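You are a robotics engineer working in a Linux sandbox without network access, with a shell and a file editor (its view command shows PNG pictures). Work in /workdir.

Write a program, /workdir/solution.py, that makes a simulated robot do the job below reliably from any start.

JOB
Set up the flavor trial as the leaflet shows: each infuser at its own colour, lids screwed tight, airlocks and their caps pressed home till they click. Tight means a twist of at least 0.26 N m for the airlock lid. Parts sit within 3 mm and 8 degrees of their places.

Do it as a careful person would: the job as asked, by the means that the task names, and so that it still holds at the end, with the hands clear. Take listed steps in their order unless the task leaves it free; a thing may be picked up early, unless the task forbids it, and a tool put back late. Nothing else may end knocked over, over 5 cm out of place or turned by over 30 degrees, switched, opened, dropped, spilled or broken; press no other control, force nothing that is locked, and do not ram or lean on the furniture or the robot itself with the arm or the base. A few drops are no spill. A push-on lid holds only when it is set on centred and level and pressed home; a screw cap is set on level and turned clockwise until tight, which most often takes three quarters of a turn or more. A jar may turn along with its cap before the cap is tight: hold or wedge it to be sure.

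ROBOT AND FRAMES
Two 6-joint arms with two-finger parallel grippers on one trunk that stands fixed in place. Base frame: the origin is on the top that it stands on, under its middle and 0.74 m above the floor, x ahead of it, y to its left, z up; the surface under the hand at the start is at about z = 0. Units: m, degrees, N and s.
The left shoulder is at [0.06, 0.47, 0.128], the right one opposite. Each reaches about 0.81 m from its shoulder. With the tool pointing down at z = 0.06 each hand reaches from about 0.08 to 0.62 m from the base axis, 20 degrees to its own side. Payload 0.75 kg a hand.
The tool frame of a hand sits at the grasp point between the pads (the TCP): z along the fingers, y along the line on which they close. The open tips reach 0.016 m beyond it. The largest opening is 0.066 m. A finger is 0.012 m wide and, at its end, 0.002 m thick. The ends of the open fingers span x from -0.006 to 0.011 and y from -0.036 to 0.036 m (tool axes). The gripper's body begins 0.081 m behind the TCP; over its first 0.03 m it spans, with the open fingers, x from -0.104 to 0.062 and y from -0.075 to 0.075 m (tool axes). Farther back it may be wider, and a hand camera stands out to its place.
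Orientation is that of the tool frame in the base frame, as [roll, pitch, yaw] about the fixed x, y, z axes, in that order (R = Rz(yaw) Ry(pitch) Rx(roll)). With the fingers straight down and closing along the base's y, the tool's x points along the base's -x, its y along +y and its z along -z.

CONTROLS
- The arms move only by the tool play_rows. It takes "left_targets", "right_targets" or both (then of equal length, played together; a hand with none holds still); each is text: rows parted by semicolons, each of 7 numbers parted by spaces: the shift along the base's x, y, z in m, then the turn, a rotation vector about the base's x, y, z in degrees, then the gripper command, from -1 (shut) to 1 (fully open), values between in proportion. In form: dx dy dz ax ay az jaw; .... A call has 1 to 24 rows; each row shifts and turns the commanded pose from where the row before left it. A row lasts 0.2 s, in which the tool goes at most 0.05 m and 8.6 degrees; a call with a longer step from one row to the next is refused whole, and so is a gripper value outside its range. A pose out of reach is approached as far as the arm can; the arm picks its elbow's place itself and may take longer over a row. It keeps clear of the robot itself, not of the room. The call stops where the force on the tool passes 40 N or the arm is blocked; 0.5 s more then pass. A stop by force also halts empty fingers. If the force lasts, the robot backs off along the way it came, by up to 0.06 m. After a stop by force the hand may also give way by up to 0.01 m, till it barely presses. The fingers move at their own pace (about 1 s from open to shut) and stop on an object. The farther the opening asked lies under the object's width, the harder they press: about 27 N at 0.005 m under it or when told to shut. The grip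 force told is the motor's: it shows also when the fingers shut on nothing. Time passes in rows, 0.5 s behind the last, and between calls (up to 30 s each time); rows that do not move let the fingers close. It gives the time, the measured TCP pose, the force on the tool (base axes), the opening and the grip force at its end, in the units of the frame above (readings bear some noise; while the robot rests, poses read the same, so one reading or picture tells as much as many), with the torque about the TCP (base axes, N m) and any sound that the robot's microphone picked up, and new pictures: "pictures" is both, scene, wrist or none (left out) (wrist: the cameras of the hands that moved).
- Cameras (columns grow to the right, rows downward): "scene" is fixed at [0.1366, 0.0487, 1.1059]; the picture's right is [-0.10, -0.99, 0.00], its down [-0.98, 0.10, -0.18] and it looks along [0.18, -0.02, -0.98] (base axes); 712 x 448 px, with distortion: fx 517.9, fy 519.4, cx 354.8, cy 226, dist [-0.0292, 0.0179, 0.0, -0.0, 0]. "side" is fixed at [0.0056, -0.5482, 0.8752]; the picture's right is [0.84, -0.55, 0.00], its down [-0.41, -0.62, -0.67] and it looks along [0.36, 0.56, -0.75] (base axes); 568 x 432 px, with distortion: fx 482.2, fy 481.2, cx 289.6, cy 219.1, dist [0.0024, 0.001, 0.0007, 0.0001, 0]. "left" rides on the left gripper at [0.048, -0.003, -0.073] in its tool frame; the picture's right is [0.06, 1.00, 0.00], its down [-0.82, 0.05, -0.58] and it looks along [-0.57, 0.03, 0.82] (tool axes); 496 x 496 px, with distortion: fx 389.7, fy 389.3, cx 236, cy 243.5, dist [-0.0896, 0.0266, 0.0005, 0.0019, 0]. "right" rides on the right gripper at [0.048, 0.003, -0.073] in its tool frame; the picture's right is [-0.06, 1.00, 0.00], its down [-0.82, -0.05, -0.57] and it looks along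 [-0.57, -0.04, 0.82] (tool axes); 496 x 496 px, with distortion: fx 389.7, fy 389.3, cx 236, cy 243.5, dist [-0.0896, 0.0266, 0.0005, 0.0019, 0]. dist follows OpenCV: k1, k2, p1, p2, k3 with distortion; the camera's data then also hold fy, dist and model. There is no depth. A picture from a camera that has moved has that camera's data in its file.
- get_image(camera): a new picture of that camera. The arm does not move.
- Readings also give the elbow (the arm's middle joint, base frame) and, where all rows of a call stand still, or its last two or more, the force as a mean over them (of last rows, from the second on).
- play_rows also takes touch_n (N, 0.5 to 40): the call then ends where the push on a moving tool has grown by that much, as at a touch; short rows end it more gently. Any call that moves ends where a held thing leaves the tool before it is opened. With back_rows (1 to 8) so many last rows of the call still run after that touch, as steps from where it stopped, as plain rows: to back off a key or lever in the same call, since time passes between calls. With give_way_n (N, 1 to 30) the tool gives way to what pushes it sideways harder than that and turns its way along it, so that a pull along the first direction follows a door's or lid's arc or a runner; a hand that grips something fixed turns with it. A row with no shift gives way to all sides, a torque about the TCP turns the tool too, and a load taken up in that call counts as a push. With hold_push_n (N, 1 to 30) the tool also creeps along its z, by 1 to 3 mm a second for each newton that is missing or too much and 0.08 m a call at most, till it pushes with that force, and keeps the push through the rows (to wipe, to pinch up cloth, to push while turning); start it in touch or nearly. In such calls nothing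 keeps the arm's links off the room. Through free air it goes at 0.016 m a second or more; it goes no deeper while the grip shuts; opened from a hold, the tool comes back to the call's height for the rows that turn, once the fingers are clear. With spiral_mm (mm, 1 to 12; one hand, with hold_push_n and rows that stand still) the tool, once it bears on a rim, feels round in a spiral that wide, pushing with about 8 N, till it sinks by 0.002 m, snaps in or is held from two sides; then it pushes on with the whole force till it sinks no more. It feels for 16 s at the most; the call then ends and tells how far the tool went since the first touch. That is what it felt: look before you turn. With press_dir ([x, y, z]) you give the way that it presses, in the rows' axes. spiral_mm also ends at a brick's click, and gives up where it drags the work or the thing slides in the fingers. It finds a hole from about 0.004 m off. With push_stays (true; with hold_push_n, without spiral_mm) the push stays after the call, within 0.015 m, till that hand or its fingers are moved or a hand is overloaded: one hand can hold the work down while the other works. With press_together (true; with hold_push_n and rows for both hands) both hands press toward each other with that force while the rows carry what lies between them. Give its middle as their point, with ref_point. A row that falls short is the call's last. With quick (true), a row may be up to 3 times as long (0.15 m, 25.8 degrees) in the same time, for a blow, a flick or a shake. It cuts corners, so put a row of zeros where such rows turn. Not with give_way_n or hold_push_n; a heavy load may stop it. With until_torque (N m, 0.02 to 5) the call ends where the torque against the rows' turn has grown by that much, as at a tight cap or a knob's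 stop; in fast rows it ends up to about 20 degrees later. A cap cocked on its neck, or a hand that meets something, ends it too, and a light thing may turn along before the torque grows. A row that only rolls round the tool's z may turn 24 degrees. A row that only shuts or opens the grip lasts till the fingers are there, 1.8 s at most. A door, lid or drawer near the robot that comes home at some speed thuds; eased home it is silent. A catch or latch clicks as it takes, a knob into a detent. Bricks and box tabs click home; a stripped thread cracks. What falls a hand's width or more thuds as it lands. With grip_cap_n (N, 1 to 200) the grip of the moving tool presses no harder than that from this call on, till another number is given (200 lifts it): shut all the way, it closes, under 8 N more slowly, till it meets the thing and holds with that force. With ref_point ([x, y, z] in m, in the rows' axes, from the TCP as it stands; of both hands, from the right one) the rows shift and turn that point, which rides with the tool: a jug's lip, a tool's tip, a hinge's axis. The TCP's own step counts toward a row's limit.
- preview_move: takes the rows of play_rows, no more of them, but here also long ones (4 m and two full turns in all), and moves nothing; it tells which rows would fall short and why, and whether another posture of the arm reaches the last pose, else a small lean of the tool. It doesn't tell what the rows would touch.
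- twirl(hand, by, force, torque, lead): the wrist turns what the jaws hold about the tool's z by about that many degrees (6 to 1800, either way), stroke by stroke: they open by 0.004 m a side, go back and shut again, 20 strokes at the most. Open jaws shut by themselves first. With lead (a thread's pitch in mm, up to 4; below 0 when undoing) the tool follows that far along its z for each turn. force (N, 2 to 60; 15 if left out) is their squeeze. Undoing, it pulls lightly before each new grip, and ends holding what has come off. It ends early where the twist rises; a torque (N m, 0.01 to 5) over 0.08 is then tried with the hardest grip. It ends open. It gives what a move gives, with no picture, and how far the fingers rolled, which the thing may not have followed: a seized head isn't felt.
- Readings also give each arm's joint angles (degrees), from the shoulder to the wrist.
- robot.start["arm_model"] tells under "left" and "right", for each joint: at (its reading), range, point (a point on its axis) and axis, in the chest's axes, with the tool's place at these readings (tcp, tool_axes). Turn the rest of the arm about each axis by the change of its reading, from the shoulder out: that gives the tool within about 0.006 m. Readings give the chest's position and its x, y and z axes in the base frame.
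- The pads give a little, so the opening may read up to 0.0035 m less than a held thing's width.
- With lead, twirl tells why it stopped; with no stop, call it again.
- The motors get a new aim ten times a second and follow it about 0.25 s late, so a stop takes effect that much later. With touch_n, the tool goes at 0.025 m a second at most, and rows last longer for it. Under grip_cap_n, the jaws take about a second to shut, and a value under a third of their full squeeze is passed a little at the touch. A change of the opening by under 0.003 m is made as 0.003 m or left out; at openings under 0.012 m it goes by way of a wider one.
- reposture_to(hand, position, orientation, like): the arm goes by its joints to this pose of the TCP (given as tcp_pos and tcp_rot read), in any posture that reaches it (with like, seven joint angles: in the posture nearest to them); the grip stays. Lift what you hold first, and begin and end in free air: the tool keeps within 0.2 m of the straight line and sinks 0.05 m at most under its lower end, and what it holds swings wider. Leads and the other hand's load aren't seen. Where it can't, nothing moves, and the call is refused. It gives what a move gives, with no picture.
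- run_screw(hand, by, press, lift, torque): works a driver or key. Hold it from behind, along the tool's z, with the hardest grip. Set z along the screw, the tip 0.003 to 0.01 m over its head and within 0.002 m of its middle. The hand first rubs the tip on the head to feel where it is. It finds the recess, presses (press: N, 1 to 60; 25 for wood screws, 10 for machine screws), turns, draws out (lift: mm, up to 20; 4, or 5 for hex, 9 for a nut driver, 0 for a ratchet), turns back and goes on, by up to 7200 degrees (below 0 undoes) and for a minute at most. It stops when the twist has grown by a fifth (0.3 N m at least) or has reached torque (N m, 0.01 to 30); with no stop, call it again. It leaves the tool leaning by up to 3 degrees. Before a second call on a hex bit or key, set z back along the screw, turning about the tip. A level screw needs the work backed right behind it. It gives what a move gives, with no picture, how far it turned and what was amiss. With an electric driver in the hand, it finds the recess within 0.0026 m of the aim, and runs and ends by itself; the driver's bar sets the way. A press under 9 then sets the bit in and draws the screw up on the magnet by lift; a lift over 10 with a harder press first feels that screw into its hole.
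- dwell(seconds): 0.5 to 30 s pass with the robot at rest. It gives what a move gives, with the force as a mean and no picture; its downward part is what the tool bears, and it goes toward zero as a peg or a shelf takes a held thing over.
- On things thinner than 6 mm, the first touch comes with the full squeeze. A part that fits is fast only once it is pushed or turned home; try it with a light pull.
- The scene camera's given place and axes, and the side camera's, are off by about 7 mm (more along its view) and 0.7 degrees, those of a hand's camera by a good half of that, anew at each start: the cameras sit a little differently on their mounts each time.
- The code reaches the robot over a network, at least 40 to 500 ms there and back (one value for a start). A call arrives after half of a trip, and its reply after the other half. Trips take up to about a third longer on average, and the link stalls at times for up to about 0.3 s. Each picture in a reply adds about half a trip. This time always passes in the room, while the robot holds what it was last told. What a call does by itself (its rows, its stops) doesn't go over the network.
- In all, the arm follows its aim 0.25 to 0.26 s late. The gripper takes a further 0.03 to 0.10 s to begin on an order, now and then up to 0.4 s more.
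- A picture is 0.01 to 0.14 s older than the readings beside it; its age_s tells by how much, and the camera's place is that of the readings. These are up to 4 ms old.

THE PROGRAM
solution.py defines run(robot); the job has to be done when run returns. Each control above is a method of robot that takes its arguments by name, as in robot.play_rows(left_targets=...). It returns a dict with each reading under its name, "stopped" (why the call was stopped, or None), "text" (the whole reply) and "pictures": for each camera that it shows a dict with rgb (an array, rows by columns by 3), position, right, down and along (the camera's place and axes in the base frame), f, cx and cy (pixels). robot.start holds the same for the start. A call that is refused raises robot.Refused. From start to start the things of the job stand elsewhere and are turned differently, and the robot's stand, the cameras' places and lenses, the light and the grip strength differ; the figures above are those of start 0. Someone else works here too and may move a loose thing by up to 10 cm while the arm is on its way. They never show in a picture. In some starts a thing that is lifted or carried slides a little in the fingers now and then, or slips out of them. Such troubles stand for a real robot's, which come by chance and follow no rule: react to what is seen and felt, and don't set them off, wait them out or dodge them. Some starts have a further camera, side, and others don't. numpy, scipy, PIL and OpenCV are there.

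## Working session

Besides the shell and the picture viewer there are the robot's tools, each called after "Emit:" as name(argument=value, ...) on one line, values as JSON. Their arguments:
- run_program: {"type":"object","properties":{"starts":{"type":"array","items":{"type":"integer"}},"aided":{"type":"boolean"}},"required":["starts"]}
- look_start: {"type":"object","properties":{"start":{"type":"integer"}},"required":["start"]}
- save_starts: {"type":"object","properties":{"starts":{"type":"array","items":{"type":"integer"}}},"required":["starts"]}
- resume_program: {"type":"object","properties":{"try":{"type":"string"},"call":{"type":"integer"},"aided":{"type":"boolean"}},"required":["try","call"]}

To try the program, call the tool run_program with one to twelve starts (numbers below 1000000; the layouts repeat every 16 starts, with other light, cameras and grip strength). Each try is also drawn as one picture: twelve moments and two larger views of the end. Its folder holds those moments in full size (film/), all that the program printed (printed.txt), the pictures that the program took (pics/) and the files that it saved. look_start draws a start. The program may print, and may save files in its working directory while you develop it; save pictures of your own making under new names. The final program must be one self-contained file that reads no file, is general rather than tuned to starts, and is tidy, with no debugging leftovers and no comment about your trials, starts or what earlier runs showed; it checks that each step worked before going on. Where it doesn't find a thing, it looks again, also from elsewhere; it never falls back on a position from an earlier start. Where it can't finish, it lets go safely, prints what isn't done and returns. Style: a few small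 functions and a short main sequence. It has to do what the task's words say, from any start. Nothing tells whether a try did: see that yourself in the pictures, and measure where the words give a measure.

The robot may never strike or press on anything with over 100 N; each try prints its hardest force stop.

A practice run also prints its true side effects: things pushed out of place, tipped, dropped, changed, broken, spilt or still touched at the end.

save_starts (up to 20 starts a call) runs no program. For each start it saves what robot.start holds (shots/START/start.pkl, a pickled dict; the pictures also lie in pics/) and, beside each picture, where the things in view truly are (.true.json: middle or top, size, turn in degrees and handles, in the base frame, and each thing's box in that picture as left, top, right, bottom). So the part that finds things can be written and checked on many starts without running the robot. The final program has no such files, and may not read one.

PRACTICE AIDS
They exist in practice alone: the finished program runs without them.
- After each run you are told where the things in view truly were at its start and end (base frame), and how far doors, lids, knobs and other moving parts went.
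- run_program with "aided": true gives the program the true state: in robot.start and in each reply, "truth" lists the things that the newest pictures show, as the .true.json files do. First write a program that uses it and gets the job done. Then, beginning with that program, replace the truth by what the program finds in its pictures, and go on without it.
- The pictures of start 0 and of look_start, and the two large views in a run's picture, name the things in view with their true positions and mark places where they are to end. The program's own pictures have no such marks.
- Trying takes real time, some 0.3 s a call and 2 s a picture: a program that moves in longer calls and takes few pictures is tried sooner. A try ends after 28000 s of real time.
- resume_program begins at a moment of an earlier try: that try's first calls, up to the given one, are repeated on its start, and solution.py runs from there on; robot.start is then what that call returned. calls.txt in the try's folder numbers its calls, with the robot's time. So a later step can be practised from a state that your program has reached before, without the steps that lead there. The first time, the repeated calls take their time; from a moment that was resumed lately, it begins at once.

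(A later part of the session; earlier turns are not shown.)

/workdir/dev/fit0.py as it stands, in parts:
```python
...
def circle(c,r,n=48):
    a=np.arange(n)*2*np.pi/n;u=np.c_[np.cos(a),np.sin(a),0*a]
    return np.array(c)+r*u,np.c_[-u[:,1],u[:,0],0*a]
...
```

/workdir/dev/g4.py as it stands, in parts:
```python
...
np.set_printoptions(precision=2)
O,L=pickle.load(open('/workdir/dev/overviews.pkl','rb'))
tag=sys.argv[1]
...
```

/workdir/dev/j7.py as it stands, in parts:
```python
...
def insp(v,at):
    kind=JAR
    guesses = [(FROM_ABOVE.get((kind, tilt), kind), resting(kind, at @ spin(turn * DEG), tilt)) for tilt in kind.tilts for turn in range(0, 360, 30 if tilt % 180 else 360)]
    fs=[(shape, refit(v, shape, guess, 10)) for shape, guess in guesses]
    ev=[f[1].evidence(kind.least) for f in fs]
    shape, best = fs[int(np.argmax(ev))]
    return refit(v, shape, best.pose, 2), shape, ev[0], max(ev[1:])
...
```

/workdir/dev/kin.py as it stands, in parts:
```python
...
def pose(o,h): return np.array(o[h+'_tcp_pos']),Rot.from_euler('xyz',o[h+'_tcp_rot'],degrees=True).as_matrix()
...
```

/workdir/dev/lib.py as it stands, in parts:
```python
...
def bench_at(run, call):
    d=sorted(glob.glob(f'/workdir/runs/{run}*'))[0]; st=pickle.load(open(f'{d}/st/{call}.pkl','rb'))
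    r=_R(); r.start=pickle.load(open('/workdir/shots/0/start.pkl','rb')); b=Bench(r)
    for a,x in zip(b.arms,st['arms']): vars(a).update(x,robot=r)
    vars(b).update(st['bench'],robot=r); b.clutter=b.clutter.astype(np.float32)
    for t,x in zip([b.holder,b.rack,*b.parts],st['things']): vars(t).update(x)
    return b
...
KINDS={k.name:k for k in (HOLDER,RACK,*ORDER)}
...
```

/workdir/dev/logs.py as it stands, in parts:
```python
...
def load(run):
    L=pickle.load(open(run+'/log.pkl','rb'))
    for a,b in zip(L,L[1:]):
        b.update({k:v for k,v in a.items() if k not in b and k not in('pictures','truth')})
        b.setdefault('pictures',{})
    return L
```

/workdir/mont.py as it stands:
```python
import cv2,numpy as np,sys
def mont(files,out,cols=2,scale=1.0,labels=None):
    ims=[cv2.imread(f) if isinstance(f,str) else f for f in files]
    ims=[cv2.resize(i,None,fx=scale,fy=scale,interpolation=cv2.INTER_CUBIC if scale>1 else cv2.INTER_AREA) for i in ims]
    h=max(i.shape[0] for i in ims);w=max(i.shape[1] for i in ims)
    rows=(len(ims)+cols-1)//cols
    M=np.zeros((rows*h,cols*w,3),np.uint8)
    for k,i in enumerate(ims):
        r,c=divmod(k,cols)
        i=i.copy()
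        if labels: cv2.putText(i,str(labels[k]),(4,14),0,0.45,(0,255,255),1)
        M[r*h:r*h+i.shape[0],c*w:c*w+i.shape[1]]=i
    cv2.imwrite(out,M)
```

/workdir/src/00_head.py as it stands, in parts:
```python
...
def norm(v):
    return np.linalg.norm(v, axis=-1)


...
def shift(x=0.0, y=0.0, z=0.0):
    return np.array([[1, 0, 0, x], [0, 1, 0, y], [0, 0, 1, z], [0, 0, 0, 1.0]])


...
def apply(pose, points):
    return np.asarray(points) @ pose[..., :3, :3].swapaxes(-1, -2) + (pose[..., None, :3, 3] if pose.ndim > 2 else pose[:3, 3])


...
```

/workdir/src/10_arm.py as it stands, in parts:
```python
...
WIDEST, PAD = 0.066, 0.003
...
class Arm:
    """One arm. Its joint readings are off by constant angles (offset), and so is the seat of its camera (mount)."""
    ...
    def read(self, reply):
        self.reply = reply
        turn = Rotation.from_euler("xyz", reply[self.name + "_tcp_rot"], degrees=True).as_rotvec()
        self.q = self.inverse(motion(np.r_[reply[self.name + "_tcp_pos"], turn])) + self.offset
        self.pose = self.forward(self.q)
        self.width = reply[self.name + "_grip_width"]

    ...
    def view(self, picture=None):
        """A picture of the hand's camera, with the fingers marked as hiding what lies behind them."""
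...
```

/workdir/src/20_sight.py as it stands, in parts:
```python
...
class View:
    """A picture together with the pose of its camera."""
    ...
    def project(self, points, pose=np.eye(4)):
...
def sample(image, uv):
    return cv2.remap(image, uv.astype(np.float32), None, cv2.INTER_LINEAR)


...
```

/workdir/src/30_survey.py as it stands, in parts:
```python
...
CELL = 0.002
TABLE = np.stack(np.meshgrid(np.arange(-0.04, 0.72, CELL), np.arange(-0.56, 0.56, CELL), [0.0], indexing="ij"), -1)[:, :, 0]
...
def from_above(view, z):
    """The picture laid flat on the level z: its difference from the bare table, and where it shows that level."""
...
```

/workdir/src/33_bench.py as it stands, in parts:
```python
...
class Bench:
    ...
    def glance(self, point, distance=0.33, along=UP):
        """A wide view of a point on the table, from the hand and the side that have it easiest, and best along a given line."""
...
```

```bash
cd /workdir && cat > dev/g5.py <<'E'
exec(open('/workdir/dev/lib.py').read())
np.set_printoptions(precision=2)
D=pickle.load(open('/workdir/dev/insp.pkl','rb'))
from collections import Counter
print(Counter((d['kind'],'T' if d['err']<.012 else 'F' if d['err']>=.012 else '?') for d in D))
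for k in ('airlock bell','airlock cap','lid','infuser','thermometer'):
    print(k)
    for d in D:
        if d['kind']==k: print('  ',d['d'],d['n'],'m %.2f err %.0f tilt %.0f'%(d['match'],d['err']*1000,d['tilt']),np.median(d['px'],0),(d['name'] or '')[:6] if k=='infuser' else '')
E
python3 dev/g5.py | awk 'NR<150'
```

```text
Counter({('airlock body', 'T'): 291, ('airlock body', 'F'): 163, ('jar', 'T'): 118, ('infuser', 'T'): 29, ('airlock cap', 'F'): 21, ('thermometer', 'F'): 16, ('lid', 'T'): 14, ('airlock bell', 'T'): 13, ('lid', 'F'): 12, ('jar', 'F'): 8, ('thermometer', 'T'): 5, ('infuser', 'F'): 4, ('airlock cap', 'T'): 3, ('airlock bell', 'F'): 1})
airlock bell
   047_start92 711 m 0.79 err 3 tilt 0 [-0.39 -0.26  0.06] 
   049_start112 857 m 0.69 err 5 tilt 91 [-0.65 -0.51  0.12] 
   049_start114 801 m 0.65 err 3 tilt 88 [-0.62 -0.51  0.06] 
   049_start118 969 m 0.65 err 4 tilt 92 [-0.65 -0.45  0.06] 
   050_start138 65 m 0.77 err 3 tilt 0 [-0.49 -0.35  0.04] 
   051_start147 842 m 0.75 err 1 tilt 90 [-0.73 -0.62  0.07] 
   051_start147 1099 m 0.75 err 2 tilt 92 [-0.67 -0.49  0.08] 
   051_start148 846 m 0.63 err 4 tilt 90 [-0.65 -0.53  0.07] 
   051_start150 830 m 0.46 err 3 tilt 90 [-0.62 -0.46  0.04] 
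   051_start154 1134 m 0.66 err 6 tilt 87 [-0.6  -0.45  0.09] 
   051_start158 833 m 0.74 err 9 tilt 91 [-0.73 -0.62  0.05] 
   057_start219 744 m 0.74 err 6 tilt 0 [-0.66 -0.52  0.06] 
   060_start248 70 m 0.50 err 196 tilt 140 [-0.21 -0.3   0.13] 
   060_start248 785 m 0.81 err 1 tilt 0 [-0.61 -0.49 -0.01] 
airlock cap
   047_start81 79 m 0.48 err 574 tilt 85 [ 0.65 -0.13 -0.07] 
   047_start81 1143 m 0.50 err 536 tilt 86 [ 0.66 -0.13 -0.08] 
   047_start81 1159 m 0.50 err 603 tilt 86 [ 0.65 -0.15 -0.08] 
   049_start112 1757 m 0.75 err 2 tilt 0 [ 0.38 -0.21 -0.04] 
   049_start115 1037 m 0.64 err 243 tilt 180 [ 0.36 -0.2  -0.02] 
   049_start115 1327 m 0.55 err 525 tilt 86 [ 0.68 -0.09 -0.08] 
   049_start115 1341 m 0.43 err 595 tilt 77 [ 0.66 -0.05 -0.14] 
   049_start115 1356 m 0.42 err 596 tilt 80 [ 0.64 -0.04 -0.15] 
   049_start115 1371 m 0.46 err 596 tilt 78 [ 0.65 -0.04 -0.14] 
   049_start115 1389 m 0.51 err 526 tilt 87 [ 0.71 -0.13 -0.1 ] 
   049_start115 1403 m 0.40 err 596 tilt 77 [ 0.65 -0.04 -0.15] 
   049_start115 1431 m 0.36 err 480 tilt 180 [ 0.19 -0.24 -0.08] 
   049_start115 1434 m 0.37 err 528 tilt 89 [-0.01 -0.    0.  ] 
   049_start115 1440 m 0.60 err 397 tilt 88 [ 0.    0.01 -0.01] 
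   049_start118 1174 m 0.65 err 228 tilt 180 [ 0.46 -0.21 -0.04] 
   049_start125 1101 m 0.75 err 2 tilt 0 [ 0.48 -0.21 -0.02] 
   051_start144 939 m 0.73 err 86 tilt 0 [ 0.39 -0.18 -0.02] 
   051_start147 1521 m 0.74 err 2 tilt 0 [ 0.47 -0.2  -0.01] 
   051_start148 1056 m 0.74 err 290 tilt 0 [ 0.46 -0.22  0.01] 
   051_start150 1015 m 0.73 err 245 tilt 0 [ 0.5  -0.2  -0.01] 
   051_start159 924 m 0.76 err 293 tilt 0 [ 0.56 -0.18 -0.09] 
   056_start209 911 m 0.71 err 291 tilt 0 [ 0.7  -0.19 -0.11] 
   060_start240 1041 m 0.72 err 58 tilt 0 [ 0.35 -0.18 -0.01] 
   060_start242 869 m 0.75 err 315 tilt 0 [ 0.6  -0.19 -0.11] 
lid
   047_start82 366 m 0.53 err 448 tilt 75 [-0.01 -0.01  0.02] 
   047_start85 270 m 0.69 err 134 tilt 0 [-0.22 -0.32  0.21] 
   049_start112 390 m 0.71 err 1 tilt 0 [-0.18 -0.24  0.15] 
   049_start118 527 m 0.66 err 2 tilt 180 [-0.2  -0.26  0.15] 
   049_start120 340 m 0.70 err 65 tilt 180 [-0.2  -0.27  0.11] 
   049_start120 568 m 0.66 err 236 tilt 180 [-0.2  -0.27  0.09] 
   049_start124 569 m 0.51 err 6 tilt 0 [-0.24 -0.27  0.22] 
   049_start124 587 m 0.48 err 5 tilt 0 [-0.22 -0.27  0.23] 
   049_start124 605 m 0.47 err 6 tilt 0 [-0.22 -0.27  0.22] 
   049_start124 623 m 0.48 err 6 tilt 0 [-0.22 -0.27  0.22] 
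   049_start124 641 m 0.49 err 6 tilt 0 [-0.22 -0.27  0.23] 
   049_start124 659 m 0.47 err 6 tilt 0 [-0.22 -0.27  0.22] 
   049_start124 677 m 0.49 err 7 tilt 0 [-0.22 -0.27  0.23] 
   049_start126 449 m 0.73 err 8 tilt 0 [-0.21 -0.31  0.14] 
   051_start144 461 m 0.72 err 3 tilt 0 [-0.2  -0.28  0.14] 
   051_start145 531 m 0.40 err 205 tilt 86 [-0.28 -0.37  0.14] 
   051_start145 534 m 0.40 err 205 tilt 86 [-0.27 -0.37  0.14] 
   051_start145 537 m 0.52 err 509 tilt 82 [-0.18 -0.25  0.12] 
   051_start145 556 m 0.71 err 175 tilt 180 [-0.23 -0.33  0.14] 
   051_start146 346 m 0.70 err 2 tilt 0 [-0.2  -0.27  0.17] 
   051_start152 386 m 0.68 err 3 tilt 180 [-0.21 -0.29  0.13] 
   055_start200 306 m 0.72 err 156 tilt 0 [-0.22 -0.29  0.17] 
   056_start208 671 m 0.72 err 313 tilt 0 [-0.17 -0.23  0.14] 
   060_start240 696 m 0.74 err 158 tilt 0 [-0.21 -0.25  0.15] 
   061_start263 577 m 0.72 err 232 tilt 0 [-0.22 -0.31  0.21] 
   062_start274 353 m 0.74 err 2 tilt 0 [-0.19 -0.25  0.12] 
infuser
   047_start82 221 m 0.73 err 4 tilt 0 [ 0.17 -0.74 -0.24] berry 
   048_start104 185 m 0.70 err 5 tilt 0 [ 0.19 -0.69 -0.28] berry 
   049_start115 263 m 0.72 err 2 tilt 0 [ 0.26 -0.86 -0.32] berry 
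   049_start117 323 m 0.38 err 83 tilt 100 [ 0.    0.02 -0.02] mint i
   049_start120 224 m 0.61 err 7 tilt 86 [-0.03  0.8  -0.02] ginger
   049_start124 273 m 0.50 err 2 tilt 85 [-0.02  0.79  0.01] ginger
   049_start126 82 m 0.76 err 10 tilt 0 [-0.05  0.71 -0.05] ginger
   050_start133 80 m 0.75 err 9 tilt 0 [-0.02  0.74 -0.11] ginger
   051_start144 255 m 0.76 err 5 tilt 0 [ 0.25 -0.77 -0.26] berry 
   051_start146 82 m 0.72 err 6 tilt 0 [-0.07  0.58 -0.04] ginger
   051_start149 296 m 0.41 err 24 tilt 0 [-0.72  0.06 -0.21] mint i
   051_start149 361 m 0.40 err 23 tilt 0 [-0.72  0.07 -0.21] mint i
   051_start149 426 m 0.41 err 24 tilt 0 [-0.71  0.07 -0.21] mint i
   051_start149 663 m 0.73 err 9 tilt 0 [-0.57  0.2  -0.26] mint i
   051_start152 178 m 0.73 err 4 tilt 0 [ 0.2  -0.73 -0.21] berry 
   051_start154 210 m 0.72 err 3 tilt 0 [ 0.23 -0.66 -0.31] berry 
   052_start165 80 m 0.75 err 8 tilt 0 [-0.05  0.76 -0.04] ginger
   052_start166 235 m 0.74 err 6 tilt 0 [-0.03  0.76 -0.07] ginger
   052_start168 72 m 0.76 err 5 tilt 0 [-0.04  0.75 -0.07] ginger
   052_start173 76 m 0.74 err 3 tilt 0 [-0.03  0.71 -0.07] ginger
   055_start194 77 m 0.76 err 5 tilt 0 [-0.06  0.66 -0.05] ginger
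   055_start194 235 m 0.76 err 3 tilt 0 [ 0.25 -0.85 -0.22] berry 
   055_start199 442 m 0.74 err 4 tilt 0 [-0.62  0.22 -0.27] mint i
   056_start213 82 m 0.78 err 9 tilt 0 [-0.03  0.81 -0.07] ginger
   057_start234 226 m 0.75 err 3 tilt 0 [ 0.21 -0.76 -0.28] berry 
   060_start241 77 m 0.75 err 3 tilt 0 [-0.05  0.66 -0.05] ginger
   060_start245 79 m 0.74 err 9 tilt 0 [-0.03  0.75 -0.06] ginger
   061_start257 81 m 0.76 err 2 tilt 0 [-0.09  0.39 -0.05] ginger
   061_start262 80 m 0.74 err 5 tilt 0 [-0.03  0.73 -0.05] ginger
   061_start268 80 m 0.70 err 1 tilt 0 [-0.07  0.43 -0.07] ginger
   062_start268 80 m 0.69 err 1 tilt 0 [-0.08  0.42 -0.08] ginger
   062_start279 73 m 0.76 err 6 tilt 0 [-0.03  0.73 -0.07] ginger
   062_start279 239 m 0.73 err 4 tilt 0 [ 0.22 -0.74 -0.32] berry 
thermometer
   049_start120 1157 m 0.46 err 313 tilt 87 [-0.    0.01 -0.04] 
   049_start120 1185 m 0.43 err 333 tilt 85 [-0.01 -0.02 -0.01] 
   049_start120 1209 m 0.57 err 268 tilt 90 [-0.21 -0.34  0.21] 
   049_start120 1291 m 0.50 err 270 tilt 89 [-0.22 -0.33  0.23] 
   049_start123 1128 m 0.55 err 5 tilt 91 [-0.21 -0.26  0.17] 
   049_start125 1285 m 0.49 err 17 tilt 90 [-0.19 -0.27  0.13] 
   051_start144 1101 m 0.68 err 7 tilt 91 [-0.22 -0.3   0.17] 
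   051_start146 1085 m 0.39 err 245 tilt 89 [-0.21 -0.29  0.1 ] 
   051_start146 1126 m 0.52 err 187 tilt 92 [-0.22 -0.32  0.2 ] 
   051_start146 1189 m 0.67 err 5 tilt 92 [-0.18 -0.28  0.12] 
   051_start150 1102 m 0.49 err 263 tilt 90 [-0.22 -0.34  0.23] 
   051_start150 1238 m 0.37 err 401 tilt 92 [-0.01 -0.01  0.03] 
   051_start150 1272 m 0.36 err 327 tilt 90 [-0.22 -0.34  0.12] 
   051_start150 1312 m 0.42 err 440 tilt 89 [-0.19 -0.29  0.16] 
   051_start158 1093 m 0.41 err 292 tilt 87 [-0.2  -0.27  0.08] 
   051_start158 1138 m 0.54 err 231 tilt 86 [-0.21 -0.31  0.23] 
   051_start158 1221 m 0.49 err 354 tilt 92 [ 0.01  0.02 -0.01] 
   051_start158 1275 m 0.51 err 358 tilt 93 [0.   0.01 0.  ] 
   051_start159 1070 m 0.44 err 152 tilt 87 [-0. -0. -0.] 
   051_start159 1229 m 0.65 err 3 tilt 91 [-0.2  -0.26  0.14] 
   058_start215 308 m 0.49 err 8 tilt 90 [-0.2  -0.28  0.18] 
```

```bash
cd /workdir && cat > dev/g6.py <<'E'
exec(open('/workdir/dev/lib.py').read())
np.set_printoptions(precision=2)
O,L=pickle.load(open('/workdir/dev/overviews.pkl','rb'))
def pic(f):
    p=json.load(open(f+'.json')); p['rgb']=cv2.imread(f+'.png')[...,::-1].copy(); return p
ims=[]
for s in (39,188,248,328):
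    R=pickle.load(open(f'/workdir/dev/surv/old_{s}.pkl','rb')); v=View(pic(O[s])); im=cv2.resize(v.rgb[...,::-1],None,fx=1.1,fy=1.1)
    h=[t for t in L[s%16] if 'holder' in t['name']][0]; off=np.array(h['centre'][:2])-R['holder'][:2,3]
    tint,seen=from_above(v,0.03)
    for t in L[s%16]:
        if 'bell' in t['name']:
            c=np.r_[np.array(t['centre'][:2])-off,.03]; i,j=((c-TABLE[0,0])[:2]/CELL).round().astype(int); uv=v.project(c[None])[0]
            print(s,c,np.median(tint[i-2:i+3,j-2:j+3].reshape(-1,3),0),v.rgb[int(uv[1]),int(uv[0])],np.median(v.rgb[int(uv[1])-20:int(uv[1])+20,int(uv[0])-20:int(uv[0])+20].reshape(-1,3),0))
    for k,look,lk,p in R['parts']:
        if k in('airlock bell','lid','airlock body'):
            uv=v.project(apply(p,[0,0,KINDS[k].height/2])[None])[0]*1.1; cv2.putText(im,'%s%.2f'%(k.split()[-1][:2],lk),(int(uv[0])+8,int(uv[1])),0,.4,(255,0,0),1); cv2.circle(im,tuple(uv.astype(int).tolist()),2,(0,0,255),-1)
    ims.append(im)
cv2.imwrite('v/a.png',np.vstack([np.hstack(ims[:2]),np.hstack(ims[2:])]))
E
python3 dev/g6.py
```

```text
39 [ 0.45 -0.33  0.03] [-0.62 -0.57  0.04] [108 158 183] [152. 114.  71.]
39 [ 0.4  -0.27  0.03] [-0.59 -0.53  0.04] [112 163 188] [158. 119.  77.]
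39 [ 0.14 -0.11  0.03] [-0.36 -0.36  0.09] [190 224 240] [208. 167. 123.]
188 [ 0.2  -0.19  0.03] [-0.51 -0.45  0.08] [139 191 221] [184. 145. 103.]
188 [ 0.1  -0.27  0.03] [-0.49 -0.44  0.09] [147 197 225] [182. 143. 101.]
188 [ 0.21 -0.37  0.03] [-0.57 -0.5   0.05] [129 181 211] [175. 134.  91.]
248 [ 0.12 -0.09  0.03] [-0.13 -0.16  0.06] [236 242 239] [232. 209. 178.]
248 [ 0.47 -0.15  0.03] [-0.49 -0.37  0.06] [157 213 235] [211. 172. 128.]
248 [0.52 0.11 0.03] [-0.58 -0.46  0.08] [133 200 228] [190. 152. 108.]
328 [ 0.13 -0.1   0.03] [-0.01 -0.19  0.02] [255 255 255] [255. 253. 213.]
328 [ 0.48 -0.16  0.03] [-0.42 -0.32  0.05] [196 255 255] [253. 213. 152.]
328 [0.53 0.1  0.03] [-0.56 -0.41  0.07] [165 247 255] [234. 191. 129.]
```

View /workdir/v/a.png

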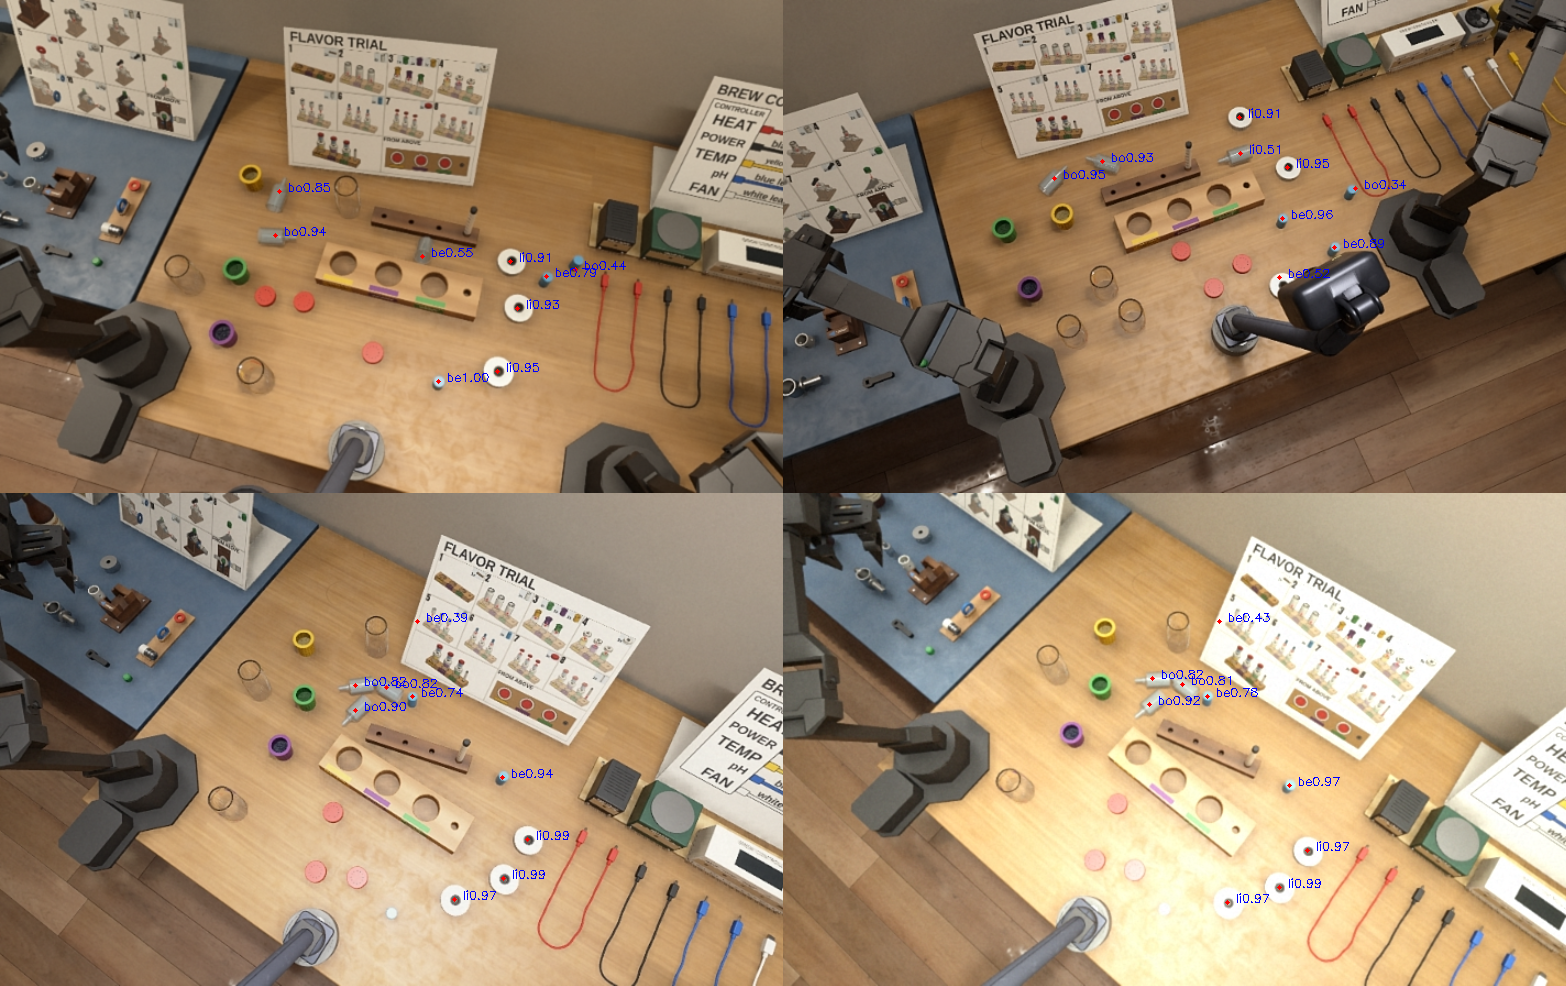

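```bash
cd /workdir; cat runs/*_start188/printed.txt | head; ls -d runs/*_start188 runs/*_start39 runs/*_start248; cat > dev/g7.py <<'E'
exec(open('/workdir/dev/lib.py').read())
import os
O,L=pickle.load(open('/workdir/dev/overviews.pkl','rb'))
P=np.array([t['centre'][:2] for l in L.values() for t in l if 'holder' not in t['name']]); print(P.min(0),P.max(0))
run='062_start274'; calls=sorted(int(f[:-4]) for f in os.listdir(f'/workdir/runs/{run}/st'))
b=bench_at(run,calls[0]); start=pickle.load(open('/workdir/shots/0/start.pkl','rb'))
def travel(arm,pose): arm.pose=pose; arm.width=WIDEST
b.travel=travel
for a in b.arms: a.view=(lambda a=a: Arm.view(a,start['pictures'][a.name]))
def cover(points):
    c=0
    for x,y in points:
        v=b.glance(np.array([x,y,0])); s=sample(v.open,v.project(TABLE,shift(z=.02)))>0
        s&=norm(TABLE-v.pose[:3,3])<.6
        c=c+cv2.erode(np.uint8(s),np.ones((17,17)))
    return c
ims=[]
for pts in (list(product((0.25,0.45),(0,0.27,-0.27))), list(product((0.15,0.3,0.45),(0,0.27,-0.27))), list(product((0.17,0.42),(0.1,-0.1,0.3,-0.3))), list(product((0.15,0.3,0.45),(0.1,-0.1,0.3,-0.3)))):
    c=cover(pts); ij=((P-TABLE[0,0,:2])/CELL).astype(int); print(len(pts),(c[ij[:,0],ij[:,1]]>0).mean())
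    im=np.dstack([np.uint8(np.minimum(c,3)*80)]*3)
    for i,j in ij: cv2.circle(im,(int(j),int(i)),2,(0,0,255),-1)
    ims.append(im[::-1,::-1])
cv2.imwrite('v/a.png',np.vstack([np.hstack(ims[:2]),np.hstack(ims[2:])]))
E
timeout 300 python3 dev/g7.py
```

```text
7 pictures
JARS [([291, -11, 17], 0), ([294, 107, 56], 0), ([296, -83, 56], 0), ([294, 12, 56], 0)] mishaps 0
runs/036_start39
runs/037_start39
runs/053_start188
runs/054_start188
runs/060_start248
[ 0.  -0.4] [0.6 0.5]
6 0.8791666666666667
9 0.9666666666666667
8 0.9625
12 0.9833333333333333
```

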